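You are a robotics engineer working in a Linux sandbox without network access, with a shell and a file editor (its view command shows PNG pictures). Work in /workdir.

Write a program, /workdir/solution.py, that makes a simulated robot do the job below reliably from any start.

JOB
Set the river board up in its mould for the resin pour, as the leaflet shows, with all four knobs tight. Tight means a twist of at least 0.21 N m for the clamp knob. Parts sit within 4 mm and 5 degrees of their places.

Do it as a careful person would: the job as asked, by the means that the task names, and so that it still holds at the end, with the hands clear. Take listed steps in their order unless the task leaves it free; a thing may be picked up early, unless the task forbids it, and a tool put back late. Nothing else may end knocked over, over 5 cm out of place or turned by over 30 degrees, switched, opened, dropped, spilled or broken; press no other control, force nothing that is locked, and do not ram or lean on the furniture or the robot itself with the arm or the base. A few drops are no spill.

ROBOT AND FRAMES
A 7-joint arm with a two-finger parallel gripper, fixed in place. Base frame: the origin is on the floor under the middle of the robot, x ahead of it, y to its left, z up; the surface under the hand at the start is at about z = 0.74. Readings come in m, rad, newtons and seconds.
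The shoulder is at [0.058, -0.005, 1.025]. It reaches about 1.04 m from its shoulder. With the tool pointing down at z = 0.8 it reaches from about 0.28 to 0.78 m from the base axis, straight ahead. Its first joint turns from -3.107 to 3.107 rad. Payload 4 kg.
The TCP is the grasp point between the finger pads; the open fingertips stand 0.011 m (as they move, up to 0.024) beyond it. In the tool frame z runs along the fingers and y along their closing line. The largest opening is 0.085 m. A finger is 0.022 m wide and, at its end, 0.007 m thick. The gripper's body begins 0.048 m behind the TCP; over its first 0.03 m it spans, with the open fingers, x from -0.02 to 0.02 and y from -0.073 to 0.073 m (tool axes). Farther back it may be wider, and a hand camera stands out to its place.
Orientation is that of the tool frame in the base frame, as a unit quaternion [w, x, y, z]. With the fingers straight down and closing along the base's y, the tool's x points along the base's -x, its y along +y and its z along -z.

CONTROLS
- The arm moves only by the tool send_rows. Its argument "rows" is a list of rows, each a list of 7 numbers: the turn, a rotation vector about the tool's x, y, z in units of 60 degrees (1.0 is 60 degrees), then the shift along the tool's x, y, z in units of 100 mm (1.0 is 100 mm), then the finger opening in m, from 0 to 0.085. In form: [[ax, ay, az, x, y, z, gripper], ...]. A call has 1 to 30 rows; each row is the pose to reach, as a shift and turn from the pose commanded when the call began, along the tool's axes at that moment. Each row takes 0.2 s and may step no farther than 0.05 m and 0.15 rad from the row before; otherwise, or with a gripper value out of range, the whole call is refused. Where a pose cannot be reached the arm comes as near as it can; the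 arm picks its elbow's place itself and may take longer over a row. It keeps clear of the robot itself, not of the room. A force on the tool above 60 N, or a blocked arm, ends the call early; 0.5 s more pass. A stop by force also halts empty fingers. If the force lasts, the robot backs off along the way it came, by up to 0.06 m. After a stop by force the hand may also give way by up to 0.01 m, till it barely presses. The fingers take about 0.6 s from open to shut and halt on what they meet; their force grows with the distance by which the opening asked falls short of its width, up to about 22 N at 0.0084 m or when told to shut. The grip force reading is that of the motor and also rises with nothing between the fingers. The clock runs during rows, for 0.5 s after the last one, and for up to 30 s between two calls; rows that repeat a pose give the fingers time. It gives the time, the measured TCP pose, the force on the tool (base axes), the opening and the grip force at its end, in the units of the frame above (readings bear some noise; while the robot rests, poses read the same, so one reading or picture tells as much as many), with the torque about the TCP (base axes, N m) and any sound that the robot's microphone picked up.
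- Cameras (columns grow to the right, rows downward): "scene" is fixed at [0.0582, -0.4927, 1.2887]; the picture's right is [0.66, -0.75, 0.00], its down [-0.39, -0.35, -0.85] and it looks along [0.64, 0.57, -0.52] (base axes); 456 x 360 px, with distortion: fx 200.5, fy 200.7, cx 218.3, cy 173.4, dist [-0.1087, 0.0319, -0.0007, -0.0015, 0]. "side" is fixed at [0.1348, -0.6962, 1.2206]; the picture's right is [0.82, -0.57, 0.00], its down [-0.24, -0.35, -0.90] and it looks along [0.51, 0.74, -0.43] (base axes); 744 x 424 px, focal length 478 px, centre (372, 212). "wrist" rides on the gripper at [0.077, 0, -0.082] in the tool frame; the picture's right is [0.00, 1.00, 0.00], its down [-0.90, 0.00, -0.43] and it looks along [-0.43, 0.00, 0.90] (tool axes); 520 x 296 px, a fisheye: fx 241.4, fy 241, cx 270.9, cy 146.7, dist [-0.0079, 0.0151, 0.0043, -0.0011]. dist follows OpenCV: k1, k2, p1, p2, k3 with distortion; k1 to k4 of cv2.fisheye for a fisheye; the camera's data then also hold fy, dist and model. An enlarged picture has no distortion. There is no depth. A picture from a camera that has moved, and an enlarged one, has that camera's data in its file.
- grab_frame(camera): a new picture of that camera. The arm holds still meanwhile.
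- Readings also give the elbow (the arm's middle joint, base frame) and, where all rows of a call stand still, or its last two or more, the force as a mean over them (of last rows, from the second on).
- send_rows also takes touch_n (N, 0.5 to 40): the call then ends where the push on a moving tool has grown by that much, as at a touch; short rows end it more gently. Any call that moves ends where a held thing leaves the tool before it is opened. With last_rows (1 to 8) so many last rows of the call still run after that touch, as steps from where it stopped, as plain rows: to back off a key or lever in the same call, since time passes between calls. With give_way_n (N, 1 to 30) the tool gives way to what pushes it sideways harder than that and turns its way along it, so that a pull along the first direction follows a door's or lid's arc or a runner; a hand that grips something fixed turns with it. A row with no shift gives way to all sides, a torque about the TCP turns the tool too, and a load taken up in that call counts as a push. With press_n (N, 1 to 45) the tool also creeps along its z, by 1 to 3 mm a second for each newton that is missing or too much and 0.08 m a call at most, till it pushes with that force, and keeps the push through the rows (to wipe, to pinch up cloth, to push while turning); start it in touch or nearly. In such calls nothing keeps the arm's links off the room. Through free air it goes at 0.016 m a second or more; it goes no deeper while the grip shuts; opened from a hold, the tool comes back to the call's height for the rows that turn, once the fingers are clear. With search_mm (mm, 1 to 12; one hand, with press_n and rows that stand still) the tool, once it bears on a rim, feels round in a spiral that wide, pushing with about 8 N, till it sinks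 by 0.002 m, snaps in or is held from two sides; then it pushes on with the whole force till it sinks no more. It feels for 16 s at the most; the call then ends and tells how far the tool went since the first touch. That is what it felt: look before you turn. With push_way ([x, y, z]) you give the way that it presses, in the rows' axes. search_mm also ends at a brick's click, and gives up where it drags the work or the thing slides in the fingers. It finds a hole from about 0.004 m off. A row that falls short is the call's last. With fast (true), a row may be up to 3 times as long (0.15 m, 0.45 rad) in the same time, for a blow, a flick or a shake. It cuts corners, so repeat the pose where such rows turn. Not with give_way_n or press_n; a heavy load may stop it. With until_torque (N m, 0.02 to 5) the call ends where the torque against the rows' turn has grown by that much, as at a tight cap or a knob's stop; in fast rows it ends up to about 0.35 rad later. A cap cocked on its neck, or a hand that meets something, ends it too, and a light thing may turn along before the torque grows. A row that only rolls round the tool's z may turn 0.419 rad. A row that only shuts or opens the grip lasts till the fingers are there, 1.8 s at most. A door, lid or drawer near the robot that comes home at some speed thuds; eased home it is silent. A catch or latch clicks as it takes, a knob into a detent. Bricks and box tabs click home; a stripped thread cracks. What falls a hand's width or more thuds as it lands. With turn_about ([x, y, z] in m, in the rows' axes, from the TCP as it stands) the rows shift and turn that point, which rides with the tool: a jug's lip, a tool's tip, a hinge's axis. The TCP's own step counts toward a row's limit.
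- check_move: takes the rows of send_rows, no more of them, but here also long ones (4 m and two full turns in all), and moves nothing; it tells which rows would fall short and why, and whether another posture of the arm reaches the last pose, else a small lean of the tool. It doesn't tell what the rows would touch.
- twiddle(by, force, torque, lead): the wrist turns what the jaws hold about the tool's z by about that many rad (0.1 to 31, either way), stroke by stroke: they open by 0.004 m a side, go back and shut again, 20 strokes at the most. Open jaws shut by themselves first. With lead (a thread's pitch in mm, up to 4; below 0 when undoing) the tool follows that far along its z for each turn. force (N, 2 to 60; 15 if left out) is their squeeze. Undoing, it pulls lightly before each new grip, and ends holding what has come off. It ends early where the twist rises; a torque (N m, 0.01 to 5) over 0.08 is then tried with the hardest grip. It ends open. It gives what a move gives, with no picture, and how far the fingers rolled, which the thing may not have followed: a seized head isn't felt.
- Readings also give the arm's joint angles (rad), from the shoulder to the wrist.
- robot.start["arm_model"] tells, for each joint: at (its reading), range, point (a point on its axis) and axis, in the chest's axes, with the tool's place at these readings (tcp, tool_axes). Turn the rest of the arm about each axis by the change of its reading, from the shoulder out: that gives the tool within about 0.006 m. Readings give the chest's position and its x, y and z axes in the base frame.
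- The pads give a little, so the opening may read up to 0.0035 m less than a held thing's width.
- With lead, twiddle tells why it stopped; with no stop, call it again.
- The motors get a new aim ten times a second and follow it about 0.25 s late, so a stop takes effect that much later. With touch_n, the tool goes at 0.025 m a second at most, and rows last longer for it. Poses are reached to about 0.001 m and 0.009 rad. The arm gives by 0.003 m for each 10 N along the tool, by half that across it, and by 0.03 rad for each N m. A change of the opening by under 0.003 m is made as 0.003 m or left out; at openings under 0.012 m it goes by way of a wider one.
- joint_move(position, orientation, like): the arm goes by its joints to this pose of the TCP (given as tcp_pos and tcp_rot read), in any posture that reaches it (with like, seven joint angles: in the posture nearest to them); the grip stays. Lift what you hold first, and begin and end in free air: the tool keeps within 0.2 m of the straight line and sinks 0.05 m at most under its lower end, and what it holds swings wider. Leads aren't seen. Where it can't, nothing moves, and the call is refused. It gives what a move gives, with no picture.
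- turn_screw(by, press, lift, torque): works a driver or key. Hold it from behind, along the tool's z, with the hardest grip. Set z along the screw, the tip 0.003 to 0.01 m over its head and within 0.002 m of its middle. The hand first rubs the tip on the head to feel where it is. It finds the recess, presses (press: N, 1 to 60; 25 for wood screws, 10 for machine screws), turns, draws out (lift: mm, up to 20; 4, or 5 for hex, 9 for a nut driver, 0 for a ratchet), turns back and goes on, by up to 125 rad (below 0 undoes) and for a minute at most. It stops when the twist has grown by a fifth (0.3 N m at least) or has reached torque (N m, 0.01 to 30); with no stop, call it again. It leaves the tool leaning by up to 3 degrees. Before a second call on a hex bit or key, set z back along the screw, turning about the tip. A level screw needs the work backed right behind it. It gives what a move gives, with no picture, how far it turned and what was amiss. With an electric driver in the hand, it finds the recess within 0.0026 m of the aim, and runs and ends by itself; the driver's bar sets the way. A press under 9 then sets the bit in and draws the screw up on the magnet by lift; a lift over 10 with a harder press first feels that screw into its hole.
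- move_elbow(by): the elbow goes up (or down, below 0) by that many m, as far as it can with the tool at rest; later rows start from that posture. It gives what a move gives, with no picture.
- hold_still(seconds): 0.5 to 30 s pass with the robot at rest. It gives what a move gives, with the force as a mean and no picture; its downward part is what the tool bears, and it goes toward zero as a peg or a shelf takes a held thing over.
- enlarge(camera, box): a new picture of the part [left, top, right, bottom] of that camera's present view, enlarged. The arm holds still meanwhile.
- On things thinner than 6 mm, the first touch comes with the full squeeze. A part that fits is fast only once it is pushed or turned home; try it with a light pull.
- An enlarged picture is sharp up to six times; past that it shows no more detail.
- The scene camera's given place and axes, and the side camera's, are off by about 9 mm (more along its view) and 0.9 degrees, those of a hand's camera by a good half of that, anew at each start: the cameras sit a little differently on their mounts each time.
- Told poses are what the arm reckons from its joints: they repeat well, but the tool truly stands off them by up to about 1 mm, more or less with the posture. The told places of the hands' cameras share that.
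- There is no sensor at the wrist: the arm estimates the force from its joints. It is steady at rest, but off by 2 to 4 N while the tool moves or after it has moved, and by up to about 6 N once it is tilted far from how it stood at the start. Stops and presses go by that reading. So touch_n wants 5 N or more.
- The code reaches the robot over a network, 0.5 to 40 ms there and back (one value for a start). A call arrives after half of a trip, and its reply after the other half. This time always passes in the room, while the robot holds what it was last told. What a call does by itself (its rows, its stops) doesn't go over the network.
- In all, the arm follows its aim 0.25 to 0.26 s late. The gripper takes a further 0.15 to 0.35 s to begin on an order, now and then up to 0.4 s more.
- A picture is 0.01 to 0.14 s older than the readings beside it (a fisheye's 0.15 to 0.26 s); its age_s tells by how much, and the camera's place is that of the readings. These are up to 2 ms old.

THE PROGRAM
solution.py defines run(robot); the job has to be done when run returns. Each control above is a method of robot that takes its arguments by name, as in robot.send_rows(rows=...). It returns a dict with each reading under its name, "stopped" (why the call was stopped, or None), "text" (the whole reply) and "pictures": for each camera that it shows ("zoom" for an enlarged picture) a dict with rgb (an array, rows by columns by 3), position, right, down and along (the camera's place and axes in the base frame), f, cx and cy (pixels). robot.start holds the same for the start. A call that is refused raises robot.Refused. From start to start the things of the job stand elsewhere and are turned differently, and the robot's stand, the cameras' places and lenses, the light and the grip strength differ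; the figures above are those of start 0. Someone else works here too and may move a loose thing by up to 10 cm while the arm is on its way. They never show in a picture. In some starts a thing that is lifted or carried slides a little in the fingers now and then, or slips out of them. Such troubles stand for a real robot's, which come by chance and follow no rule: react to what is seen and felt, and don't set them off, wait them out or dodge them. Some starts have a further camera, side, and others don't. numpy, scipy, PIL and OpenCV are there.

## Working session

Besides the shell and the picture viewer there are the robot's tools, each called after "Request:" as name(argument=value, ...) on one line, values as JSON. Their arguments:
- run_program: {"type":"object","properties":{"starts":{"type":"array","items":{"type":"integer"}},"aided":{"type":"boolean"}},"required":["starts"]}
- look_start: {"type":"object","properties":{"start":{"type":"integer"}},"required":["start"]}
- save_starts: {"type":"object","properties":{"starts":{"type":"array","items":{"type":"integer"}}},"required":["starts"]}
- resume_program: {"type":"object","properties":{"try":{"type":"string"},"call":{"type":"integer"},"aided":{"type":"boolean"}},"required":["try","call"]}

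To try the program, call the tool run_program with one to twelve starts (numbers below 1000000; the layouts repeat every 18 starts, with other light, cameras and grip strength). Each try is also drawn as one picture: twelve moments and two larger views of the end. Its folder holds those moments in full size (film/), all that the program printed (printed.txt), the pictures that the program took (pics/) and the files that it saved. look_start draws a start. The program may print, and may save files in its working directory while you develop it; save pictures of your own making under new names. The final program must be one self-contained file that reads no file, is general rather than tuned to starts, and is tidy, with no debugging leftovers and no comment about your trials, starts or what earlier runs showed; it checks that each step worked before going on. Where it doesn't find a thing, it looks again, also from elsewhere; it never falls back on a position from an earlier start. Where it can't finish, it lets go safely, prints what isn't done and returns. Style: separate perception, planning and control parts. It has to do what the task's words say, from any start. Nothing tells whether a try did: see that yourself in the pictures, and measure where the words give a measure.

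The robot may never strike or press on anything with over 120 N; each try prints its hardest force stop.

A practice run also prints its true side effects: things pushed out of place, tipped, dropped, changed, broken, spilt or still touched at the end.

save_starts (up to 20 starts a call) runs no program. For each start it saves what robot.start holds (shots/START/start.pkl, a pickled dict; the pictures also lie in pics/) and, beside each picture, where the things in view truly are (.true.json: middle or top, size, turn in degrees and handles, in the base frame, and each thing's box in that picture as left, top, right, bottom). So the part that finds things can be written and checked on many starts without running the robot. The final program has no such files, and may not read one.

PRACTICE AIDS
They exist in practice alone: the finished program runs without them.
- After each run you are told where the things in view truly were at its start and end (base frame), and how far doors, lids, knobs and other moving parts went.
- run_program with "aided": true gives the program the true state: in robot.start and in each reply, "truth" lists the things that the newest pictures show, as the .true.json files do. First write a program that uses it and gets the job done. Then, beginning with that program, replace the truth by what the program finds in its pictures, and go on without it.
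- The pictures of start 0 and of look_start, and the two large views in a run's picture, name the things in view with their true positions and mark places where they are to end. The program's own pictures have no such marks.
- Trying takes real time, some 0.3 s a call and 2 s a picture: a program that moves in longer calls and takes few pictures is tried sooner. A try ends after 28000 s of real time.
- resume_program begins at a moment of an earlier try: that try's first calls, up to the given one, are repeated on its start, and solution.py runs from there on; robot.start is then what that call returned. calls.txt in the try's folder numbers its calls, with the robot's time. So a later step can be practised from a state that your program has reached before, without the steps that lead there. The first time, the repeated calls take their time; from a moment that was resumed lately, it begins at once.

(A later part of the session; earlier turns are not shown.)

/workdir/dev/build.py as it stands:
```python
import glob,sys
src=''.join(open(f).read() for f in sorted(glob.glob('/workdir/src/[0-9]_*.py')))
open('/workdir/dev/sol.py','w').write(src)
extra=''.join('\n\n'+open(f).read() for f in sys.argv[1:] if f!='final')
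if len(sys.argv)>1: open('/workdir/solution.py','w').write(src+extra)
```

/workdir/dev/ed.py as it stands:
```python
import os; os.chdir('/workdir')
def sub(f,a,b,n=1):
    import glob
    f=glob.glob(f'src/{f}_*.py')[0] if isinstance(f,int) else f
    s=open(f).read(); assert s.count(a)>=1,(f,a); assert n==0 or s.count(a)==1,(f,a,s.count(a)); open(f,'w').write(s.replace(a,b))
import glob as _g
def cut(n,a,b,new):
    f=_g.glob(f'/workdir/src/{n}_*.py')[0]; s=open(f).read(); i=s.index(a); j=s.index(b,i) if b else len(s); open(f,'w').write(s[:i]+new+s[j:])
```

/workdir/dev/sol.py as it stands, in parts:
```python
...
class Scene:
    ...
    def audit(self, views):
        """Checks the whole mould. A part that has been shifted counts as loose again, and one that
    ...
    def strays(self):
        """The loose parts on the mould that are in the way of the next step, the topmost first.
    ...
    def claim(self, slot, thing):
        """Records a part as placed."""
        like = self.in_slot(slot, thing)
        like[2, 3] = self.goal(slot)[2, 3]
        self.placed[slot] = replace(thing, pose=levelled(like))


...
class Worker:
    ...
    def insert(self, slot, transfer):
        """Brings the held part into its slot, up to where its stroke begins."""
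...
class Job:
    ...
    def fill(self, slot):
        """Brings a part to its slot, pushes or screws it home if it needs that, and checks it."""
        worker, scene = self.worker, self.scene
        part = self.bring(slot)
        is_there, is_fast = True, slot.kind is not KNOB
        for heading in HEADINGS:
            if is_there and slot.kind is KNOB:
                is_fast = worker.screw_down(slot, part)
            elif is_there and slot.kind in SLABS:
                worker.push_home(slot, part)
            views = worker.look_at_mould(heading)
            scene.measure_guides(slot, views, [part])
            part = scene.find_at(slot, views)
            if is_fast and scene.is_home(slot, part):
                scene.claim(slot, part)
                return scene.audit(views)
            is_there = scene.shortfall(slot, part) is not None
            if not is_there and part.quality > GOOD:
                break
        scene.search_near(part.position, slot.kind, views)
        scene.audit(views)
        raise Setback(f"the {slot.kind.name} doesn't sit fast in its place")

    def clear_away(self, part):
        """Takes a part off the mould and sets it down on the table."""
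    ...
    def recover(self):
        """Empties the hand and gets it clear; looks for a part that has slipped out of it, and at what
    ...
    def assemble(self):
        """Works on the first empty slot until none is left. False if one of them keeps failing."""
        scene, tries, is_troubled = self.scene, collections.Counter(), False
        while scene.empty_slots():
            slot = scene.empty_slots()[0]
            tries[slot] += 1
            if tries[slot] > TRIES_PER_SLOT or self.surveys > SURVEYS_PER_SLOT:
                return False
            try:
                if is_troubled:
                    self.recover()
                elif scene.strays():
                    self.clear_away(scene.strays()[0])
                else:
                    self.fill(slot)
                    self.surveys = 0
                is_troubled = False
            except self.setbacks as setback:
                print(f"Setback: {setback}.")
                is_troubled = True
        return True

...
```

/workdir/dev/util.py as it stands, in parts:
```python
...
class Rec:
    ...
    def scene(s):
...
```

```bash
cd /workdir && cat src/3_vision.py; sed -n 252,273p src/4_sight.py
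```

```text
# ======================================================================================
# Perception
# ======================================================================================

def colour_features(rgb):
    logs = np.log(rgb + 8)
    return np.stack([logs[..., 0] - logs[..., 1], logs[..., 2] - logs[..., 1], np.log(rgb.mean(-1) + 8)], -1)


def likeness(rgb, colour):
    """How well pixels match a colour, from 0 to 1. Very bright ones may have been bleached by glare."""
    middle, width = np.moveaxis(np.float32(colour), -2, 0)
    plain = colour_features(rgb)
    restored = plain.copy()
    restored[..., :2] /= np.clip((np.log(255 + 8) - plain[..., 2:]) / 0.35, 0.5, 1)
    miss = np.minimum(*((((features - middle) / width) ** 2).sum(-1) for features in (plain, restored)))
    return 1 / (1 + (miss / 2) ** 2)


def white_balance(pictures):
    """The gains that take out the colour cast of pictures which show mostly grey things and pale wood."""
    pixels = np.vstack([picture["rgb"][::12, ::12].reshape(-1, 3) for picture in pictures]).astype(float)
    tints = colour_features(pixels[(pixels.min(1) > 50) & (pixels.max(1) < 245)])[:, :2]

    def nearness(tint):
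        return np.exp(-((tints - tint) ** 2).sum(1) / (2 * 0.07 ** 2))

    casts = np.array(list(itertools.product(np.linspace(-0.4, 0.4, 17), repeat=2)))
    cast = max(casts, key=lambda cast: nearness(cast).sum() * nearness(cast + (0.17, -0.3)).sum())
    for _ in range(6):
        cast = np.average(tints, 0, nearness(cast))
    gains = np.exp([-cast[0], 0, -cast[1]])
    return gains / gains.mean()


class View:
    """An undistorted picture of the hand camera, with the tool's pose and opening at that time."""

    def __init__(self, picture, opening, gains):
        self.tool, self.opening = picture["tool"], opening
        self.focal = picture["f"]
        self.centre = np.array([picture["cx"], picture["cy"]]) - 0.5
        balanced = np.minimum(picture["rgb"] * gains, 255 * gains.min())      # glare stays white
        self.image = cv2.GaussianBlur(balanced.astype(np.float32), (0, 0), 0.7)
        self.extent = np.array(self.image.shape[1::-1])
        self.slopes = [cv2.Scharr(self.image, cv2.CV_32F, *order) / 32 for order in ((1, 0), (0, 1))]
        self.light = cv2.GaussianBlur(self.image.mean(2), (0, 0), 2) + 20

    def project(self, points):
        """Pixels of points that are given in the camera's frame."""
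        return points[..., :2] / np.maximum(points[..., 2:], 0.01) * self.focal + self.centre

    def shows(self, points, border=3):
        pixels = self.project(points)
        return (points[..., 2] > 0.02) & ((pixels > border) & (pixels < self.extent - 1 - border)).all(-1)

    def edges_across(self, pixels, normals, span, colours, count=4):
        """The clearest edges along each normal: their offsets in pixels and their weights (0 to 1).
        Each edge should have its colour on the side that its normal points to."""
        steps = np.arange(-np.ceil(span) - 1, np.ceil(span) + 1.25, 0.5)
        track = pixels[:, None] + steps[:, None] * normals[:, None]
        right, down = (sample(slope, track) for slope in self.slopes)
        nx, ny = normals.T[:, :, None, None]
        across = np.linalg.norm(right * nx + down * ny, axis=2)
        along = np.linalg.norm(right * ny - down * nx, axis=2)
        before, here, after = across[:, :-2], across[:, 1:-1], across[:, 2:]
        contrast = np.maximum(across - 0.7 * along, 0)[:, 1:-1] / sample(self.light, track)[:, 1:-1]
        inner = likeness(sample(self.image, track[:, 1:-1] + 2.5 * normals[:, None]), colours[:, None])
        weights = clarity(contrast) * ((here > before) & (here >= after))
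        weights *= np.minimum(0.3 + 1.5 * inner, 1)
        offsets = steps[1:-1] + 0.25 * (after - before) / np.maximum(2 * here - before - after, 1e-6)
        best = np.argsort(-weights, axis=1)[:, :count]
        return np.take_along_axis(np.clip(offsets, -99, 99), best, 1), np.take_along_axis(weights, best, 1)


def sample(image, pixels):
    return cv2.remap(image, pixels.astype(np.float32), None, cv2.INTER_LINEAR, borderMode=cv2.BORDER_REPLICATE)


def clarity(contrast):
    return contrast ** 2 / (contrast ** 2 + 0.05 ** 2)


def in_sight(view, points, hiders):
    """Which points (camera frame) lie in the picture and behind none of the hiders."""
    seen = view.shows(points)
    for hider in hiders:
        if seen.any():
            seen[seen] = ~hider.blocks(np.zeros(3), points[seen])
    return seen


class Outline:
    """The edges of a body (camera frame) that a view should show, and the edges found near them."""

    def __init__(self, view, body, hiders, span):
        shape = body.shape
        facing = np.einsum("nij,nj->ni", shape.edge_faces, inverse(body.pose)[:3, 3] - shape.edge_points) > 0
        rim = facing[:, 0] != facing[:, 1]
        drawn = np.flatnonzero(rim | (shape.is_sharp & facing.any(1)))
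        own = in_sight(view, carry(body.pose, shape.edge_points[drawn]), [body])
        outside = ~view.shows(carry(body.pose, shape.edge_points[drawn]))
        chosen = drawn[own][in_sight(view, carry(body.pose, shape.edge_points[drawn[own]]), hiders)]
        self.view, self.points = view, shape.edge_points[chosen]
        self.is_end = (np.abs(shape.edge_ways[chosen, 0]) < 0.7) | shape.is_mark[chosen]
        self.share = len(chosen) / max(own.sum() + outside.sum(), 1)
        self.pixels = self.pixels_at(body.pose)
        way = view.project(carry(body.pose, self.points + 0.1 * MM * shape.edge_ways[chosen])) - self.pixels
        inward = self.points - 0.1 * MM * shape.edge_faces[chosen].sum(1)
        self.normals = unit(way[:, ::-1] * (1, -1))
        self.normals[((view.project(carry(body.pose, inward)) - self.pixels) * self.normals).sum(1) < 0] *= -1
        # An edge counts by its length in the picture; a crease between two lit faces counts half.
        scale = view.focal / np.maximum(carry(body.pose, self.points)[:, 2], 0.02)
        self.worth = np.minimum(np.linalg.norm(way, axis=1) / (0.1 * MM * scale), 1)
        self.worth *= np.where(rim[chosen] | shape.is_mark[chosen], 1, 0.5)
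        self.slack = np.hypot(0.7, 0.25 * MM * scale)
        self.offsets = self.weights = np.zeros((0, 4))
        if len(chosen):
            self.offsets, self.weights = view.edges_across(self.pixels, self.normals, span, shape.edge_colours[chosen])

    def pixels_at(self, frame):
        return self.view.project(carry(frame, self.points))

    def travel(self, frame):
        """How far each edge moves across itself when the body goes to that pose."""
        return ((self.pixels_at(frame) - self.pixels) * self.normals).sum(1)

    def score(self):
        """How much of the outline lies on edges of the picture. Both sides and the ends must do so."""
        hits = (self.weights * np.exp(-0.5 * (self.offsets / self.slack[:, None]) ** 2)).max(1, initial=0)
        overall = hits @ self.worth / (self.worth.sum() + 2)
        is_left = self.normals @ np.linalg.eigh(self.normals.T @ self.normals)[1][:, 1] > 0
        left, right, ends = ((hits @ (self.worth * part) + 3 * overall) / (self.worth @ part + 3)
                             for part in (is_left, ~is_left, self.is_end))
        return np.sqrt(np.sqrt(left * right) * ends)


def match_edges(sightings, poses_for, doubt, span):
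    """Finds the parameters that lay the shapes' outlines on the edges of the pictures.

    sightings: (view, shape, hiders) for each outline, the hiders in the camera's frame.
    poses_for: gives the shapes' poses in the camera's frame for a vector of parameters.
    doubt: how far each parameter may be from zero. span: how far to look, in pixels.
    Returns the parameters and the outlines that they give."""
    doubt = np.asarray(doubt, float)
    size, noise = len(doubt), np.random.default_rng(0)

    def outlines_at(guess, reach):
        return [Outline(view, Body(shape, frame), hiders, reach)
                for (view, shape, hiders), frame in zip(sightings, poses_for(guess * doubt))]

    guess = np.zeros(size)
    for reach, tries in ((span, 32), (max(span / 3, 2.5), 8), (2, 1)):
        outlines = outlines_at(guess, reach)
        offsets, weights, worth, slack = (np.concatenate([getattr(outline, name) for outline in outlines])
                                          for name in ("offsets", "weights", "worth", "slack"))
        if len(worth) < 8:
            break
        slopes = np.column_stack([
            np.concatenate([outline.travel(frame) for outline, frame in zip(outlines, poses_for(near * doubt))])
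            for near in guess + 0.01 * np.eye(size)]) / 0.01
        # One more unknown: all edges may lie a little inside or outside the shape's.
        slopes, prior, eye = np.c_[slopes, 0.6 * slack], np.r_[guess, 0], np.eye(size + 1)
        worth = worth * min(1, 30 * len(outlines) / worth.sum())
        scatter = np.linalg.inv(eye + slopes.T @ slopes * 4 * size / (len(worth) * reach ** 2))
        steps = noise.multivariate_normal(np.zeros(size + 1), scatter, tries)
        steps[0] = 0
        for blur in np.geomspace(max(reach / 3, 1), 0.8, 6).tolist() + [0.8] * 3:
            miss = offsets - (steps @ slopes.T)[..., None]
            belief = weights * np.exp(-0.5 * (miss / np.maximum(blur, 0.7 * slack)[:, None]) ** 2)
            belief *= (worth / (belief.sum(2) + 0.2) / (0.6 * blur) ** 2)[..., None]
            stiffness = (slopes.T * belief.sum(2)[:, None]) @ slopes + eye
            pull = (belief * miss).sum(2) @ slopes - prior - steps
            steps += np.linalg.solve(stiffness, pull[..., None])[..., 0]
        miss = offsets - (steps @ slopes.T)[..., None]
        merit = (weights * np.exp(-0.5 * (miss / slack[:, None]) ** 2)).max(2) @ worth
        guess = guess + steps[np.argmax(merit - 0.25 * ((prior + steps) ** 2).sum(1)), :size]
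    return guess * doubt, outlines_at(guess, 2)
                body = Thing(kind.shape, guess, kind)
                known = [thing for thing in others + found if thing.kind in KIT and thing.quality > GOOD]
                if self.is_borne(body, others, 0.012) and not any(body.overlaps(other) for other in known):
                    seeing = self.best_views(body, views, others, 1 if self.mount is TOLD_MOUNT else 3)
                    if seeing:
                        yield self.settle(kind, guess, seeing, others, thorough=thorough)

        for support, up in itertools.product(supports, kind.rests):
            guesses = self.candidates(kind, up, views, area, self.table + support)
            for tried, thing in enumerate(itertools.islice(fits(guesses), 2 * count + 2 + 6 // len(supports))):
                found.append(thing)
                if tried > count and len(distinct(found, taken, GOOD)) >= count:
                    break
            if len(distinct(found, taken, GOOD)) >= count:
                break
        else:
            poor = [thing.pose for thing in distinct(found, taken, 0.1)[:count + 2] if thing.quality <= GOOD]
            found += list(fits(poor, thorough=True))
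        return distinct(found, taken)[:count]

    def search_fixture(self, kinds, count, support, views, others):
        """Large things on the table that come in these kinds. Their edges are faint or partly
```

```bash
cd /workdir && cat > tmp/e6.py <<'EOF'
import sys; sys.path.insert(0,'dev')
from ed import *
sub(7,'''                scene.claim(slot, part)
                return scene.audit(views)
''','''                scene.claim(slot, part)
                scene.audit(views)
                return
''')
sub(7,'''            try:
                if is_troubled:
                    self.recover()
                elif scene.strays():
                    self.clear_away(scene.strays()[0])
''','''            strays = scene.strays()
            try:
                if is_troubled:
                    self.recover()
                elif strays:
                    self.clear_away(strays[0])
''')
EOF
python tmp/e6.py && python dev/build.py dev/hook.py && python -c "import solution" && rm -rf tmp/src_037 && cp -r src tmp/src_037
```

```text
(no output)
```

Request:
run_program(starts=[3996,3997,3998,4001,4003,4004,4005,4006,4008,4009,4010,4012])

```text
start 3996: the program ran to its end; ended at 1952 s after 684 calls; force stops 0; side effects: none; picture: runs/037_start3996/film.png
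truly, at the start (base frame, m): mould base middle [0.651, 0.084, 0.785], turned -91.0 degrees; long mould wall middle [0.61, 0.515, 0.768], turned -1.0 degrees; short mould wall middle [0.68, -0.238, 0.768], turned -90.0 degrees; hold-down bar middle [0.66, -0.128, 0.756], turned -90.0 degrees; long mould wall middle [0.609, 0.466, 0.768], turned -1.0 degrees; short mould wall middle [0.68, -0.293, 0.768], turned -90.0 degrees; hold-down bar middle [0.66, -0.183, 0.756], turned -90.0 degrees; dark wood slab middle [0.607, 0.404, 0.758], turned -1.0 degrees; pale wood slab middle [0.605, 0.31, 0.758], turned -1.0 degrees; bow-tie key middle [0.489, -0.128, 0.763], turned -90.0 degrees; bow-tie key middle [0.489, -0.183, 0.763], turned -90.0 degrees; bow-tie key middle [0.489, -0.238, 0.763], turned -90.0 degrees; pressure pad middle [0.745, -0.328, 0.758], turned 8.0 degrees; pressure pad middle [0.685, -0.352, 0.758], turned -90.0 degrees; pressure pad middle [0.63, -0.352, 0.758], turned -90.0 degrees; pressure pad middle [0.575, -0.352, 0.758], turned -90.0 degrees
truly, at the end (base frame, m): mould base middle [0.651, 0.084, 0.785], turned -91.0 degrees; long mould wall middle [0.572, 0.085, 0.78], turned -91.0 degrees; short mould wall middle [0.649, -0.047, 0.78], turned -91.0 degrees; hold-down bar middle [0.649, -0.01, 0.808], turned -91.0 degrees; long mould wall middle [0.731, 0.083, 0.78], turned 89.0 degrees; short mould wall middle [0.654, 0.216, 0.78], turned -91.0 degrees; hold-down bar middle [0.652, 0.179, 0.808], turned -91.0 degrees; dark wood slab middle [0.608, 0.086, 0.77], turned -91.0 degrees; pale wood slab middle [0.694, 0.085, 0.77], turned -91.0 degrees; bow-tie key middle [0.655, 0.085, 0.775], turned -91.0 degrees; bow-tie key middle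 [0.648, 0.133, 0.775], turned -91.0 degrees; bow-tie key middle [0.657, 0.037, 0.775], turned -91.0 degrees; pressure pad middle [0.605, 0.18, 0.79], turned 125.0 degrees; pressure pad middle [0.602, -0.009, 0.79], turned -57.0 degrees; pressure pad middle [0.701, 0.179, 0.79], turned -58.0 degrees; pressure pad middle [0.696, -0.011, 0.79], turned -47.0 degrees
The board is set up and its knobs are tight.
placed 19 clock 1952 real 3294 cpu 120

start 3997: the program ran to its end; ended at 2248 s after 842 calls; force stops 0; side effects: none; picture: runs/037_start3997/film.png
truly, at the start (base frame, m): mould base middle [0.63, 0.03, 0.785], turned -90.0 degrees; long mould wall middle [0.574, 0.458, 0.768], turned 2.0 degrees; short mould wall middle [0.681, -0.287, 0.768], turned -90.0 degrees; hold-down bar middle [0.661, -0.177, 0.756], turned -90.0 degrees; long mould wall middle [0.575, 0.409, 0.768], turned 2.0 degrees; short mould wall middle [0.681, -0.342, 0.768], turned -90.0 degrees; hold-down bar middle [0.661, -0.232, 0.756], turned -90.0 degrees; dark wood slab middle [0.577, 0.348, 0.758], turned 2.0 degrees; pale wood slab middle [0.579, 0.253, 0.758], turned 2.0 degrees; bow-tie key middle [0.425, -0.128, 0.752], turned 120.0 degrees; bow-tie key middle [0.49, -0.233, 0.763], turned -90.0 degrees; bow-tie key middle [0.49, -0.288, 0.763], turned -90.0 degrees; pressure pad middle [0.741, -0.401, 0.758], turned -90.0 degrees; pressure pad middle [0.702, -0.449, 0.752], turned -176.0 degrees; pressure pad middle [0.631, -0.401, 0.758], turned -90.0 degrees; pressure pad middle [0.569, -0.38, 0.758], turned -59.0 degrees
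truly, at the end (base frame, m): 
Setback: the fingers didn't close on the knob.
The board is set up and its knobs are tight.
placed 19 clock 2248 real 3658 cpu 213

start 3998: the program ran to its end; ended at 2296 s after 953 calls; force stops 0; side effects: none; picture: runs/037_start3998/film.png
truly, at the start (base frame, m): mould base middle [0.53, 0.13, 0.785], turned -90.0 degrees; long mould wall middle [0.478, 0.56, 0.768], turned 2.0 degrees; short mould wall middle [0.764, -0.185, 0.76], turned -12.0 degrees; hold-down bar middle [0.56, -0.078, 0.756], turned -90.0 degrees; long mould wall middle [0.48, 0.511, 0.768], turned 2.0 degrees; short mould wall middle [0.58, -0.243, 0.768], turned -90.0 degrees; hold-down bar middle [0.56, -0.133, 0.756], turned -90.0 degrees; dark wood slab middle [0.482, 0.449, 0.758], turned 2.0 degrees; pale wood slab middle [0.486, 0.355, 0.758], turned 2.0 degrees; bow-tie key middle [0.389, -0.078, 0.763], turned -90.0 degrees; bow-tie key middle [0.389, -0.133, 0.763], turned -90.0 degrees; bow-tie key middle [0.389, -0.188, 0.763], turned -90.0 degrees; pressure pad middle [0.652, -0.336, 0.754], turned 168.0 degrees; pressure pad middle [0.598, -0.321, 0.758], turned -46.0 degrees; pressure pad middle [0.53, -0.302, 0.758], turned -90.0 degrees; pressure pad middle [0.475, -0.302, 0.758], turned -90.0 degrees
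truly, at the end (base frame, m): mould base middle [0.53, 0.13, 0.785], turned -90.0 degrees; long mould wall middle [0.45, 0.131, 0.78], turned -90.0 degrees; short mould wall middle [0.53, 0.0, 0.78], turned 90.0 degrees; hold-down bar middle [0.531, 0.036, 0.808], turned -90.0 degrees; long mould wall middle [0.61, 0.131, 0.78], turned 90.0 degrees; short mould wall middle [0.53, 0.262, 0.78], turned -90.0 degrees; hold-down bar middle [0.53, 0.226, 0.808], turned -90.0 degrees; dark wood slab middle [0.487, 0.131, 0.77], turned -90.0 degrees; pale wood slab middle [0.573, 0.131, 0.77], turned -90.0 degrees; bow-tie key middle [0.527, 0.179, 0.775], turned -91.0 degrees; bow-tie key middle [0.533, 0.131, 0.775], turned -90.0 degrees; bow-tie key middle [0.537, 0.083, 0.775], turned -91.0 degrees; pressure pad middle [0.484, 0.225, 0.79], turned 58.0 degrees; pressure pad middle [0.579, 0.226, 0.79], turned -9.0 degrees; pressure pad middle [0.578, 0.036, 0.79], turned -64.0 degrees; pressure pad middle [0.483, 0.036, 0.79], turned -51.0 degrees
Setback: the key doesn't sit fast in its place.
Setback: the key doesn't sit fast in its place.
Setback: the key doesn't sit fast in its place.
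Setback: the key doesn't sit fast in its place.
Setback: the key doesn't sit fast in its place.
Setback: the key doesn't sit fast in its place.
Setback: the key doesn't sit fast in its place.
Setback: the key doesn't sit fast in its place.
Setback: the key doesn't sit fast in its place.
Setback: the key doesn't sit fast in its place.
The board is set up and its knobs are tight.
placed 19 clock 2296 real 3873 cpu 269

start 4001: the program ran to its end; ended at 1884 s after 670 calls; force stops 0; side effects: none; picture: runs/037_start4001/film.png
truly, at the start (base frame, m): mould base middle [0.548, 0.132, 0.785], turned -91.0 degrees; long mould wall middle [0.478, 0.565, 0.768], turned 3.0 degrees; short mould wall middle [0.703, -0.182, 0.765], turned -89.0 degrees; hold-down bar middle [0.559, -0.073, 0.756], turned -90.0 degrees; long mould wall middle [0.481, 0.516, 0.768], turned 3.0 degrees; short mould wall middle [0.554, -0.231, 0.768], turned -99.0 degrees; hold-down bar middle [0.559, -0.128, 0.756], turned -90.0 degrees; dark wood slab middle [0.484, 0.455, 0.758], turned 3.0 degrees; pale wood slab middle [0.49, 0.36, 0.758], turned 3.0 degrees; bow-tie key middle [0.388, -0.073, 0.763], turned -90.0 degrees; bow-tie key middle [0.388, -0.128, 0.763], turned -90.0 degrees; bow-tie key middle [0.388, -0.183, 0.763], turned -90.0 degrees; pressure pad middle [0.648, -0.331, 0.754], turned 109.0 degrees; pressure pad middle [0.609, -0.281, 0.758], turned 10.0 degrees; pressure pad middle [0.518, -0.287, 0.758], turned -7.0 degrees; pressure pad middle [0.474, -0.297, 0.758], turned -90.0 degrees
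truly, at the end (base frame, m): mould base middle [0.548, 0.132, 0.785], turned -91.0 degrees; long mould wall middle [0.628, 0.131, 0.78], turned 89.0 degrees; short mould wall middle [0.547, 0.001, 0.78], turned -91.0 degrees; hold-down bar middle [0.549, 0.227, 0.808], turned -91.0 degrees; long mould wall middle [0.469, 0.133, 0.78], turned -91.0 degrees; short mould wall middle [0.551, 0.263, 0.78], turned -91.0 degrees; hold-down bar middle [0.547, 0.036, 0.808], turned -91.0 degrees; dark wood slab middle [0.505, 0.134, 0.77], turned -91.0 degrees; pale wood slab middle [0.591, 0.132, 0.77], turned -91.0 degrees; bow-tie key middle [0.552, 0.133, 0.775], turned -91.0 degrees; bow-tie key middle [0.546, 0.181, 0.775], turned -91.0 degrees; bow-tie key middle [0.555, 0.085, 0.775], turned -91.0 degrees; pressure pad middle [0.502, 0.039, 0.79], turned 51.0 degrees; pressure pad middle [0.598, 0.227, 0.79], turned 42.0 degrees; pressure pad middle [0.595, 0.038, 0.79], turned 19.0 degrees; pressure pad middle [0.503, 0.228, 0.79], turned -53.0 degrees
The board is set up and its knobs are tight.
placed 19 clock 1884 real 3253 cpu 120

start 4003: the program ran to its end; ended at 1918 s after 686 calls; force stops 0; side effects: none; picture: runs/037_start4003/film.png
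truly, at the start (base frame, m): mould base middle [0.492, 0.084, 0.785], turned -91.0 degrees; long mould wall middle [0.45, 0.512, 0.768], turned 0.0 degrees; short mould wall middle [0.591, -0.26, 0.768], turned -92.0 degrees; hold-down bar middle [0.503, -0.125, 0.756], turned -91.0 degrees; long mould wall middle [0.45, 0.463, 0.768], turned 0.0 degrees; short mould wall middle [0.521, -0.291, 0.768], turned -91.0 degrees; hold-down bar middle [0.502, -0.18, 0.756], turned -91.0 degrees; dark wood slab middle [0.45, 0.402, 0.758], turned 0.0 degrees; pale wood slab middle [0.45, 0.307, 0.758], turned 0.0 degrees; bow-tie key middle [0.305, -0.095, 0.762], turned 140.0 degrees; bow-tie key middle [0.331, -0.178, 0.763], turned -91.0 degrees; bow-tie key middle [0.383, -0.227, 0.763], turned 101.0 degrees; pressure pad middle [0.58, -0.35, 0.758], turned -91.0 degrees; pressure pad middle [0.525, -0.35, 0.758], turned -91.0 degrees; pressure pad middle [0.47, -0.349, 0.758], turned -91.0 degrees; pressure pad middle [0.411, -0.366, 0.758], turned 153.0 degrees
truly, at the end (base frame, m): mould base middle [0.492, 0.084, 0.785], turned -91.0 degrees; long mould wall middle [0.572, 0.083, 0.78], turned 89.0 degrees; short mould wall middle [0.493, 0.216, 0.78], turned -91.0 degrees; hold-down bar middle [0.491, -0.01, 0.808], turned -91.0 degrees; long mould wall middle [0.413, 0.086, 0.78], turned -91.0 degrees; short mould wall middle [0.491, -0.046, 0.78], turned -91.0 degrees; hold-down bar middle [0.494, 0.18, 0.808], turned -91.0 degrees; dark wood slab middle [0.449, 0.087, 0.77], turned -91.0 degrees; pale wood slab middle [0.535, 0.085, 0.77], turned -91.0 degrees; bow-tie key middle [0.495, 0.086, 0.775], turned 89.0 degrees; bow-tie key middle [0.49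, 0.134, 0.775], turned -91.0 degrees; bow-tie key middle [0.497, 0.038, 0.775], turned 89.0 degrees; pressure pad middle [0.538, -0.01, 0.79], turned -55.0 degrees; pressure pad middle [0.445, -0.008, 0.79], turned -58.0 degrees; pressure pad middle [0.447, 0.182, 0.79], turned -50.0 degrees; pressure pad middle [0.542, 0.179, 0.79], turned -162.0 degrees
The board is set up and its knobs are tight.
placed 19 clock 1918 real 3272 cpu 133

start 4004: the program ran to its end; ended at 2017 s after 721 calls; force stops 0; side effects: none; picture: runs/037_start4004/film.png
truly, at the start (base frame, m): mould base middle [0.58, 0.18, 0.785], turned -90.0 degrees; long mould wall middle [0.554, 0.607, 0.768], turned -2.0 degrees; short mould wall middle [0.63, -0.138, 0.768], turned -90.0 degrees; hold-down bar middle [0.61, -0.028, 0.756], turned -90.0 degrees; long mould wall middle [0.553, 0.558, 0.768], turned -2.0 degrees; short mould wall middle [0.63, -0.193, 0.768], turned -90.0 degrees; hold-down bar middle [0.61, -0.083, 0.756], turned -90.0 degrees; dark wood slab middle [0.551, 0.497, 0.758], turned -2.0 degrees; pale wood slab middle [0.548, 0.402, 0.758], turned -2.0 degrees; bow-tie key middle [0.398, 0.054, 0.755], turned -67.0 degrees; bow-tie key middle [0.439, -0.083, 0.763], turned -90.0 degrees; bow-tie key middle [0.468, -0.172, 0.763], turned 179.0 degrees; pressure pad middle [0.683, -0.245, 0.758], turned -65.0 degrees; pressure pad middle [0.477, -0.301, 0.752], turned 2.0 degrees; pressure pad middle [0.618, -0.245, 0.758], turned -9.0 degrees; pressure pad middle [0.521, -0.299, 0.752], turned 180.0 degrees
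truly, at the end (base frame, m): mould base middle [0.58, 0.18, 0.785], turned -90.0 degrees; long mould wall middle [0.66, 0.18, 0.78], turned 90.0 degrees; short mould wall middle [0.58, 0.049, 0.78], turned -90.0 degrees; hold-down bar middle [0.58, 0.085, 0.808], turned -90.0 degrees; long mould wall middle [0.5, 0.18, 0.78], turned -90.0 degrees; short mould wall middle [0.58, 0.312, 0.78], turned -90.0 degrees; hold-down bar middle [0.58, 0.275, 0.808], turned -90.0 degrees; dark wood slab middle [0.537, 0.181, 0.77], turned -90.0 degrees; pale wood slab middle [0.623, 0.181, 0.77], turned -90.0 degrees; bow-tie key middle [0.586, 0.133, 0.775], turned -90.0 degrees; bow-tie key middle [0.584, 0.181, 0.775], turned -90.0 degrees; bow-tie key middle [0.577, 0.229, 0.775], turned -90.0 degrees; pressure pad middle [0.629, 0.276, 0.79], turned -48.0 degrees; pressure pad middle [0.533, 0.275, 0.79], turned -161.0 degrees; pressure pad middle [0.629, 0.086, 0.79], turned 9.0 degrees; pressure pad middle [0.533, 0.085, 0.79], turned -144.0 degrees
The board is set up and its knobs are tight.
placed 19 clock 2017 real 3409 cpu 126

start 4005: the program ran to its end; ended at 2059 s after 719 calls; force stops 0; side effects: none; picture: runs/037_start4005/film.png
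truly, at the start (base frame, m): mould base middle [0.613, 0.232, 0.785], turned -88.0 degrees; long mould wall middle [0.55, 0.662, 0.768], turned 0.0 degrees; short mould wall middle [0.63, -0.088, 0.768], turned -90.0 degrees; hold-down bar middle [0.61, 0.022, 0.756], turned -90.0 degrees; long mould wall middle [0.526, 0.616, 0.768], turned -178.0 degrees; short mould wall middle [0.63, -0.143, 0.768], turned -90.0 degrees; hold-down bar middle [0.61, -0.033, 0.756], turned -90.0 degrees; dark wood slab middle [0.55, 0.552, 0.758], turned 0.0 degrees; pale wood slab middle [0.55, 0.457, 0.758], turned 0.0 degrees; bow-tie key middle [0.393, 0.069, 0.76], turned 30.0 degrees; bow-tie key middle [0.4, -0.028, 0.763], turned -93.0 degrees; bow-tie key middle [0.439, -0.088, 0.763], turned -90.0 degrees; pressure pad middle [0.726, -0.186, 0.754], turned -110.0 degrees; pressure pad middle [0.635, -0.202, 0.758], turned -90.0 degrees; pressure pad middle [0.58, -0.202, 0.758], turned -90.0 degrees; pressure pad middle [0.525, -0.202, 0.758], turned -90.0 degrees
truly, at the end (base frame, m): mould base middle [0.613, 0.232, 0.785], turned -88.0 degrees; long mould wall middle [0.692, 0.235, 0.78], turned 92.0 degrees; short mould wall middle [0.618, 0.101, 0.78], turned -88.0 degrees; hold-down bar middle [0.617, 0.137, 0.808], turned -88.0 degrees; long mould wall middle [0.533, 0.229, 0.78], turned -88.0 degrees; short mould wall middle [0.608, 0.363, 0.78], turned -88.0 degrees; hold-down bar middle [0.609, 0.327, 0.808], turned -88.0 degrees; dark wood slab middle [0.569, 0.231, 0.77], turned -88.0 degrees; pale wood slab middle [0.655, 0.234, 0.77], turned -88.0 degrees; bow-tie key middle [0.615, 0.233, 0.775], turned 92.0 degrees; bow-tie key middle [0.621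, 0.185, 0.775], turned -88.0 degrees; bow-tie key middle [0.608, 0.28, 0.775], turned -88.0 degrees; pressure pad middle [0.561, 0.325, 0.79], turned 33.0 degrees; pressure pad middle [0.657, 0.329, 0.79], turned -50.0 degrees; pressure pad middle [0.665, 0.139, 0.79], turned -62.0 degrees; pressure pad middle [0.571, 0.136, 0.79], turned -65.0 degrees
The board is set up and its knobs are tight.
placed 19 clock 2059 real 3495 cpu 189

start 4006: the program ran to its end; ended at 2104 s after 789 calls; force stops 0; side effects: none; picture: runs/037_start4006/film.png
truly, at the start (base frame, m): mould base middle [0.43, 0.08, 0.785], turned -90.0 degrees; long mould wall middle [0.4, 0.512, 0.768], turned 0.0 degrees; short mould wall middle [0.48, -0.238, 0.768], turned -90.0 degrees; hold-down bar middle [0.46, -0.128, 0.756], turned -90.0 degrees; long mould wall middle [0.4, 0.463, 0.768], turned 0.0 degrees; short mould wall middle [0.48, -0.293, 0.768], turned -90.0 degrees; hold-down bar middle [0.46, -0.183, 0.756], turned -90.0 degrees; dark wood slab middle [0.4, 0.402, 0.758], turned 0.0 degrees; pale wood slab middle [0.4, 0.307, 0.758], turned 0.0 degrees; bow-tie key middle [0.258, -0.094, 0.761], turned 19.0 degrees; bow-tie key middle [0.273, -0.177, 0.763], turned 81.0 degrees; bow-tie key middle [0.347, -0.232, 0.763], turned -80.0 degrees; pressure pad middle [0.543, -0.385, 0.754], turned -142.0 degrees; pressure pad middle [0.459, -0.348, 0.758], turned 112.0 degrees; pressure pad middle [0.38, -0.363, 0.758], turned 119.0 degrees; pressure pad middle [0.376, -0.317, 0.758], turned 101.0 degrees
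truly, at the end (base frame, m): mould base middle [0.43, 0.08, 0.785], turned -90.0 degrees; long mould wall middle [0.35, 0.079, 0.78], turned -90.0 degrees; short mould wall middle [0.431, -0.052, 0.78], turned -90.0 degrees; hold-down bar middle [0.43, 0.175, 0.808], turned -90.0 degrees; long mould wall middle [0.509, 0.08, 0.78], turned 90.0 degrees; short mould wall middle [0.43, 0.211, 0.78], turned -90.0 degrees; hold-down bar middle [0.429, -0.015, 0.808], turned -90.0 degrees; dark wood slab middle [0.389, 0.078, 0.77], turned -90.0 degrees; pale wood slab middle [0.473, 0.079, 0.77], turned -90.0 degrees; bow-tie key middle [0.434, 0.079, 0.775], turned 90.0 degrees; bow-tie key middle [0.428, 0.127, 0.775], turned 90.0 degrees; bow-tie key middle [0.437, 0.03, 0.775], turned -90.0 degrees; pressure pad middle [0.384, 0.174, 0.79], turned 103.0 degrees; pressure pad middle [0.478, 0.174, 0.79], turned 153.0 degrees; pressure pad middle [0.478, -0.016, 0.79], turned 174.0 degrees; pressure pad middle [0.385, -0.016, 0.79], turned 141.0 degrees
Setback: the long wall slipped out of the fingers.
Setback: the pale slab slipped out of the fingers.
Setback: the pale slab slipped out of the fingers.
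The board is set up and its knobs are tight.
placed 19 clock 2104 real 3519 cpu 150

start 4008: the program ran to its end; ended at 2131 s after 812 calls; force stops 0; side effects: none; picture: runs/037_start4008/film.png
truly, at the start (base frame, m): mould base middle [0.497, 0.081, 0.785], turned -92.0 degrees; long mould wall middle [0.441, 0.512, 0.768], turned -2.0 degrees; short mould wall middle [0.722, -0.211, 0.76], turned 9.0 degrees; hold-down bar middle [0.51, -0.128, 0.756], turned -90.0 degrees; long mould wall middle [0.439, 0.463, 0.768], turned -2.0 degrees; short mould wall middle [0.53, -0.293, 0.768], turned -90.0 degrees; hold-down bar middle [0.51, -0.183, 0.756], turned -90.0 degrees; dark wood slab middle [0.437, 0.402, 0.758], turned -2.0 degrees; pale wood slab middle [0.416, 0.316, 0.758], turned 2.0 degrees; bow-tie key middle [0.296, -0.086, 0.76], turned 146.0 degrees; bow-tie key middle [0.339, -0.183, 0.763], turned -90.0 degrees; bow-tie key middle [0.376, -0.227, 0.763], turned -86.0 degrees; pressure pad middle [0.59, -0.352, 0.758], turned -90.0 degrees; pressure pad middle [0.535, -0.352, 0.758], turned -90.0 degrees; pressure pad middle [0.476, -0.334, 0.758], turned -87.0 degrees; pressure pad middle [0.26, -0.372, 0.752], turned -90.0 degrees
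truly, at the end (base frame, m): mould base middle [0.497, 0.081, 0.785], turned -92.0 degrees; long mould wall middle [0.417, 0.084, 0.78], turned -92.0 degrees; short mould wall middle [0.493, -0.05, 0.78], turned 88.0 degrees; hold-down bar middle [0.493, -0.015, 0.808], turned -92.0 degrees; long mould wall middle [0.576, 0.079, 0.78], turned 88.0 degrees; short mould wall middle [0.501, 0.213, 0.78], turned -92.0 degrees; hold-down bar middle [0.499, 0.175, 0.808], turned -92.0 degrees; dark wood slab middle [0.454, 0.083, 0.77], turned -92.0 degrees; pale wood slab middle [0.54, 0.081, 0.77], turned -92.0 degrees; bow-tie key middle [0.499, 0.082, 0.775], turned 88.0 degrees; bow-tie key middle [0.495, 0.13, 0.775], turned -92.0 degrees; bow-tie key middle [0.502, 0.034, 0.775], turned -92.0 degrees; pressure pad middle [0.541, -0.014, 0.79], turned -57.0 degrees; pressure pad middle [0.548, 0.175, 0.79], turned -63.0 degrees; pressure pad middle [0.446, -0.012, 0.79], turned -51.0 degrees; pressure pad middle [0.453, 0.178, 0.79], turned -61.0 degrees
Setback: the long wall slipped out of the fingers.
Setback: the bar slipped out of the fingers.
The board is set up and its knobs are tight.
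placed 19 clock 2131 real 3620 cpu 224

start 4009: the program ran to its end; ended at 2254 s after 834 calls; force stops 0; side effects: none; picture: runs/037_start4009/film.png
truly, at the start (base frame, m): mould base middle [0.438, 0.23, 0.785], turned -89.0 degrees; long mould wall middle [0.433, 0.712, 0.749], turned 179.0 degrees; short mould wall middle [0.48, -0.088, 0.768], turned -90.0 degrees; hold-down bar middle [0.46, 0.022, 0.756], turned -90.0 degrees; long mould wall middle [0.487, 0.62, 0.768], turned -179.0 degrees; short mould wall middle [0.48, -0.143, 0.768], turned -90.0 degrees; hold-down bar middle [0.46, -0.033, 0.756], turned -90.0 degrees; dark wood slab middle [0.398, 0.558, 0.758], turned -1.0 degrees; pale wood slab middle [0.396, 0.463, 0.758], turned -1.0 degrees; bow-tie key middle [0.289, 0.022, 0.763], turned -90.0 degrees; bow-tie key middle [0.289, -0.033, 0.763], turned -90.0 degrees; bow-tie key middle [0.341, -0.087, 0.763], turned 84.0 degrees; pressure pad middle [0.558, -0.219, 0.758], turned 71.0 degrees; pressure pad middle [0.496, -0.188, 0.758], turned 139.0 degrees; pressure pad middle [0.43, -0.202, 0.758], turned -90.0 degrees; pressure pad middle [0.364, -0.249, 0.752], turned -4.0 degrees
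truly, at the end (base frame, m): mould base middle [0.438, 0.23, 0.785], turned -90.0 degrees; long mould wall middle [0.359, 0.23, 0.78], turned -90.0 degrees; short mould wall middle [0.44, 0.1, 0.78], turned -90.0 degrees; hold-down bar middle [0.438, 0.135, 0.808], turned -90.0 degrees; long mould wall middle [0.518, 0.232, 0.78], turned 90.0 degrees; short mould wall middle [0.438, 0.362, 0.78], turned -90.0 degrees; hold-down bar middle [0.438, 0.325, 0.808], turned -90.0 degrees; dark wood slab middle [0.395, 0.232, 0.77], turned -90.0 degrees; pale wood slab middle [0.481, 0.231, 0.77], turned -90.0 degrees; bow-tie key middle [0.435, 0.279, 0.775], turned -91.0 degrees; bow-tie key middle [0.442, 0.231, 0.775], turned -91.0 degrees; bow-tie key middle [0.446, 0.183, 0.775], turned 89.0 degrees; pressure pad middle [0.392, 0.137, 0.79], turned 100.0 degrees; pressure pad middle [0.486, 0.136, 0.79], turned 147.0 degrees; pressure pad middle [0.486, 0.326, 0.79], turned -68.0 degrees; pressure pad middle [0.39, 0.327, 0.79], turned -120.0 degrees
The board is set up and its knobs are tight.
placed 19 clock 2254 real 3856 cpu 292

start 4010: the program ran to its end; ended at 1978 s after 671 calls; force stops 0; side effects: none; picture: runs/037_start4010/film.png
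truly, at the start (base frame, m): mould base middle [0.501, 0.085, 0.785], turned 0.0 degrees; long mould wall middle [0.484, 0.507, 0.768], turned -2.0 degrees; short mould wall middle [0.796, -0.203, 0.76], turned -153.0 degrees; hold-down bar middle [0.56, -0.128, 0.756], turned -90.0 degrees; long mould wall middle [0.482, 0.458, 0.768], turned -2.0 degrees; short mould wall middle [0.58, -0.293, 0.768], turned -90.0 degrees; hold-down bar middle [0.56, -0.183, 0.756], turned -90.0 degrees; dark wood slab middle [0.48, 0.396, 0.758], turned -2.0 degrees; pale wood slab middle [0.476, 0.302, 0.758], turned -2.0 degrees; bow-tie key middle [0.389, -0.128, 0.763], turned -90.0 degrees; bow-tie key middle [0.342, -0.288, 0.763], turned 84.0 degrees; bow-tie key middle [0.389, -0.238, 0.763], turned -90.0 degrees; pressure pad middle [0.663, -0.372, 0.758], turned -88.0 degrees; pressure pad middle [0.585, -0.352, 0.758], turned -90.0 degrees; pressure pad middle [0.54, -0.373, 0.758], turned -121.0 degrees; pressure pad middle [0.475, -0.352, 0.758], turned -90.0 degrees
truly, at the end (base frame, m): mould base middle [0.501, 0.085, 0.785], turned 0.0 degrees; long mould wall middle [0.501, 0.165, 0.78], turned -180.0 degrees; short mould wall middle [0.37, 0.085, 0.78], turned -180.0 degrees; hold-down bar middle [0.406, 0.085, 0.808], turned 0.0 degrees; long mould wall middle [0.502, 0.006, 0.78], turned 0.0 degrees; short mould wall middle [0.633, 0.085, 0.78], turned 0.0 degrees; hold-down bar middle [0.596, 0.086, 0.808], turned 0.0 degrees; dark wood slab middle [0.501, 0.042, 0.77], turned 0.0 degrees; pale wood slab middle [0.502, 0.128, 0.77], turned 0.0 degrees; bow-tie key middle [0.501, 0.087, 0.775], turned -1.0 degrees; bow-tie key middle [0.549, 0.091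, 0.775], turned 179.0 degrees; bow-tie key middle [0.454, 0.081, 0.775], turned -1.0 degrees; pressure pad middle [0.407, 0.132, 0.79], turned 35.0 degrees; pressure pad middle [0.597, 0.133, 0.79], turned 39.0 degrees; pressure pad middle [0.596, 0.038, 0.79], turned 9.0 degrees; pressure pad middle [0.407, 0.038, 0.79], turned 46.0 degrees
The board is set up and its knobs are tight.
placed 19 clock 1978 real 3373 cpu 128

start 4012: the program ran to its end; ended at 1959 s after 685 calls; force stops 0; side effects: none; picture: runs/037_start4012/film.png
truly, at the start (base frame, m): mould base middle [0.58, 0.23, 0.785], turned -90.0 degrees; long mould wall middle [0.573, 0.694, 0.766], turned -16.0 degrees; short mould wall middle [0.829, -0.102, 0.76], turned -17.0 degrees; hold-down bar middle [0.61, 0.022, 0.756], turned -90.0 degrees; long mould wall middle [0.55, 0.613, 0.768], turned 0.0 degrees; short mould wall middle [0.63, -0.143, 0.768], turned -90.0 degrees; hold-down bar middle [0.61, -0.033, 0.756], turned -90.0 degrees; dark wood slab middle [0.55, 0.552, 0.758], turned 0.0 degrees; pale wood slab middle [0.55, 0.457, 0.758], turned 0.0 degrees; bow-tie key middle [0.426, 0.084, 0.759], turned -171.0 degrees; bow-tie key middle [0.439, -0.033, 0.763], turned -90.0 degrees; bow-tie key middle [0.478, -0.078, 0.763], turned 99.0 degrees; pressure pad middle [0.724, -0.196, 0.754], turned 153.0 degrees; pressure pad middle [0.635, -0.202, 0.758], turned -90.0 degrees; pressure pad middle [0.58, -0.202, 0.758], turned -90.0 degrees; pressure pad middle [0.534, -0.193, 0.758], turned 82.0 degrees
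truly, at the end (base frame, m): mould base middle [0.58, 0.23, 0.785], turned -90.0 degrees; long mould wall middle [0.659, 0.231, 0.78], turned 90.0 degrees; short mould wall middle [0.579, 0.1, 0.78], turned 90.0 degrees; hold-down bar middle [0.58, 0.325, 0.808], turned -90.0 degrees; long mould wall middle [0.5, 0.231, 0.78], turned -90.0 degrees; short mould wall middle [0.579, 0.362, 0.78], turned -90.0 degrees; hold-down bar middle [0.58, 0.135, 0.808], turned -90.0 degrees; dark wood slab middle [0.537, 0.232, 0.77], turned -90.0 degrees; pale wood slab middle [0.623, 0.232, 0.77], turned -90.0 degrees; bow-tie key middle [0.577, 0.28, 0.775], turned -89.0 degrees; bow-tie key middle [0.583, 0.232, 0.775], turned -90.0 degrees; bow-tie key middle [0.587, 0.184, 0.775], turned 90.0 degrees; pressure pad middle [0.534, 0.326, 0.79], turned -47.0 degrees; pressure pad middle [0.627, 0.137, 0.79], turned -78.0 degrees; pressure pad middle [0.627, 0.326, 0.79], turned -45.0 degrees; pressure pad middle [0.533, 0.137, 0.79], turned 122.0 degrees
The board is set up and its knobs are tight.
placed 19 clock 1959 real 3404 cpu 126
```

```bash
cd /workdir; cat dev/ev.py | head -50; python dev/ev.py 037 2>&1 | cut -c1-250; python tmp/ins.py 037 | tail -15 | cut -c1-200
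```

```text
# ev.py RUN: only the unusual fills
import sys,subprocess,re
for l in subprocess.run(['python','dev/sm.py',*sys.argv[1:]],capture_output=True,text=True).stdout.splitlines():
    parts=l.split('|'); out=[]
    for p in parts[1:]:
        p=re.sub(r' tw[\d.]+!?','',p)
        if re.search(r'!!|gone|SURVEY|feel-|q0|\(|TRACE',p) or p.count(' L')>1+p.count('SET'): out.append(p.strip()[:170])
    print(parts[0].split()[0][4:],' |'.join(out)[:900])
start3996 58 long h76 L51 feel+ h82(-0.2 -0.8 p3) c |90 short h107(-0.7 -1.3 p-2) L35 feel+ h113(-0.6 7.0 p0) c |121 short h138(-0.9 -1.7 p-2) L32 feel+ h144(0.4 -1.1 p14) h149 L1 c |160 pale h178(-0.3 2.0 p3) L1 c |197 dark h215(0.0 4.2 p4) L1 c |23
start3997 217 key gone223 h234 L0 c |686 knob SURVEY !!fill the fingers didn't close on the knob |722 knob gone729 SET h746 L0 SET h768 L-0 h791 L-0 c
start3998 92 short h110(-1.3 -1.3 p-3) L30 feel+ h116(1.4 0.5 p10) h121 L2 c |132 short SURVEY h170(-1.6 -1.6 p-3) L35 feel+ h177(8.1 2.0 p3) feel+ h181(-7.4 -1.2 p15) h186 L-0 c |384 key c !!fill the key doesn't sit fast in its place |396 key c !!fi
start4001 31 long h48 L52 feel+ h55(-0.1 0.5 p3) c |63 long h81 L57 feel+ h87(-0.1 0.3 p2) c |95 short h112(-0.8 -0.7 p-3) L-0 c |364 pad h381(-2.2 1.9 p3) L0 c
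start4003 29 long h46 L51 feel+ h52(0.3 1.8 p-1) feel+ h56 c |96 short h113(-0.7 -1.9 p-2) L3 feel- h120 c |128 short h145(-1.0 -1.9 p-2) L38 feel+ h151 c |374 pad h392(-2.9 1.8 p1) L-2 c
start4004 420 pad SET h438(-0.6 -1.3 p-0) L0 h461 L0 c |645 knob h663 L-1 c684 q0.52
start4005 97 short h114 L3 feel- h122 c |372 pad gone378 h389 L-0 c |602 knob SURVEY SET h644 L-0 h668 L0 c
start4006 29 long h46(-0.2 5.0 p0) L57 feel+ h52 c |60 long !!fill the long wall slipped out of the fingers |179 pale !!fill the pale slab slipped out of the fingers |210 pale !!fill the pale slab slipped out of the fingers |374 key h393(-2.3 13.3 p-
start4008 30 long !!fill the long wall slipped out of the fingers |279 key gone285 h297 L0 c |424 pad SET h444(-4.2 4.6 p-1) L-5 h467 L-0 c |479 bar h497 L10 feel+ h503(0.4 -1.2 p4) c |512 bar !!fill the bar slipped out of the fingers |541 bar h558 L
start4009 63 long SET h81 L2 gone93 SET h107 L4 h130 L1 c |143 short h160(-0.8 6.5 p-2) L-4 c |171 short h188(-0.1 0.1 p-2) L1 c |273 key h290(-0.0 1.3 p0) L1 c |357 pad h374q0.47 L-0 c |385 pad h403q0.47 L0 c |442 pad gone449 SET h462 L1 h485 L-0 c 
start4010 221 key h238(0.4 -1.1 p1) L1 c
start4012 29 long h46(-2.1 4.8 p-4) L64 feel+ h52(-1.0 0.8 p-3) c |60 long h79 L54 feel+ h85(0.4 1.4 p3) feel- h90 c |127 short h144(-0.9 -1.4 p-1) L35 feel+ h151 c |159 pale h177(1.6 2.5 p4) L1 c |196 dark h214(1.3 -0.9 p-0) L1 c |288 key h305(0.1 0
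   
== short wall: 24 inserts; straight in 16; one feel 5; relifts 3
   037/3996@135 L32 Fs(14) L1; 037/3998@106 L30 Fs(10) L2; 037/3998@167 L35 Fs(3) Fs(15) L-0
== pale slab: 14 inserts; straight in 14; one feel 0; relifts 2
   
== dark slab: 12 inserts; straight in 12; one feel 0; relifts 0
   
== key: 36 inserts; straight in 35; one feel 1; relifts 0
   
== pad: 48 inserts; straight in 48; one feel 0; relifts 0
   
== bar: 24 inserts; straight in 13; one feel 10; relifts 0
   
== knob: 48 inserts; straight in 47; one feel 1; relifts 0
   
```

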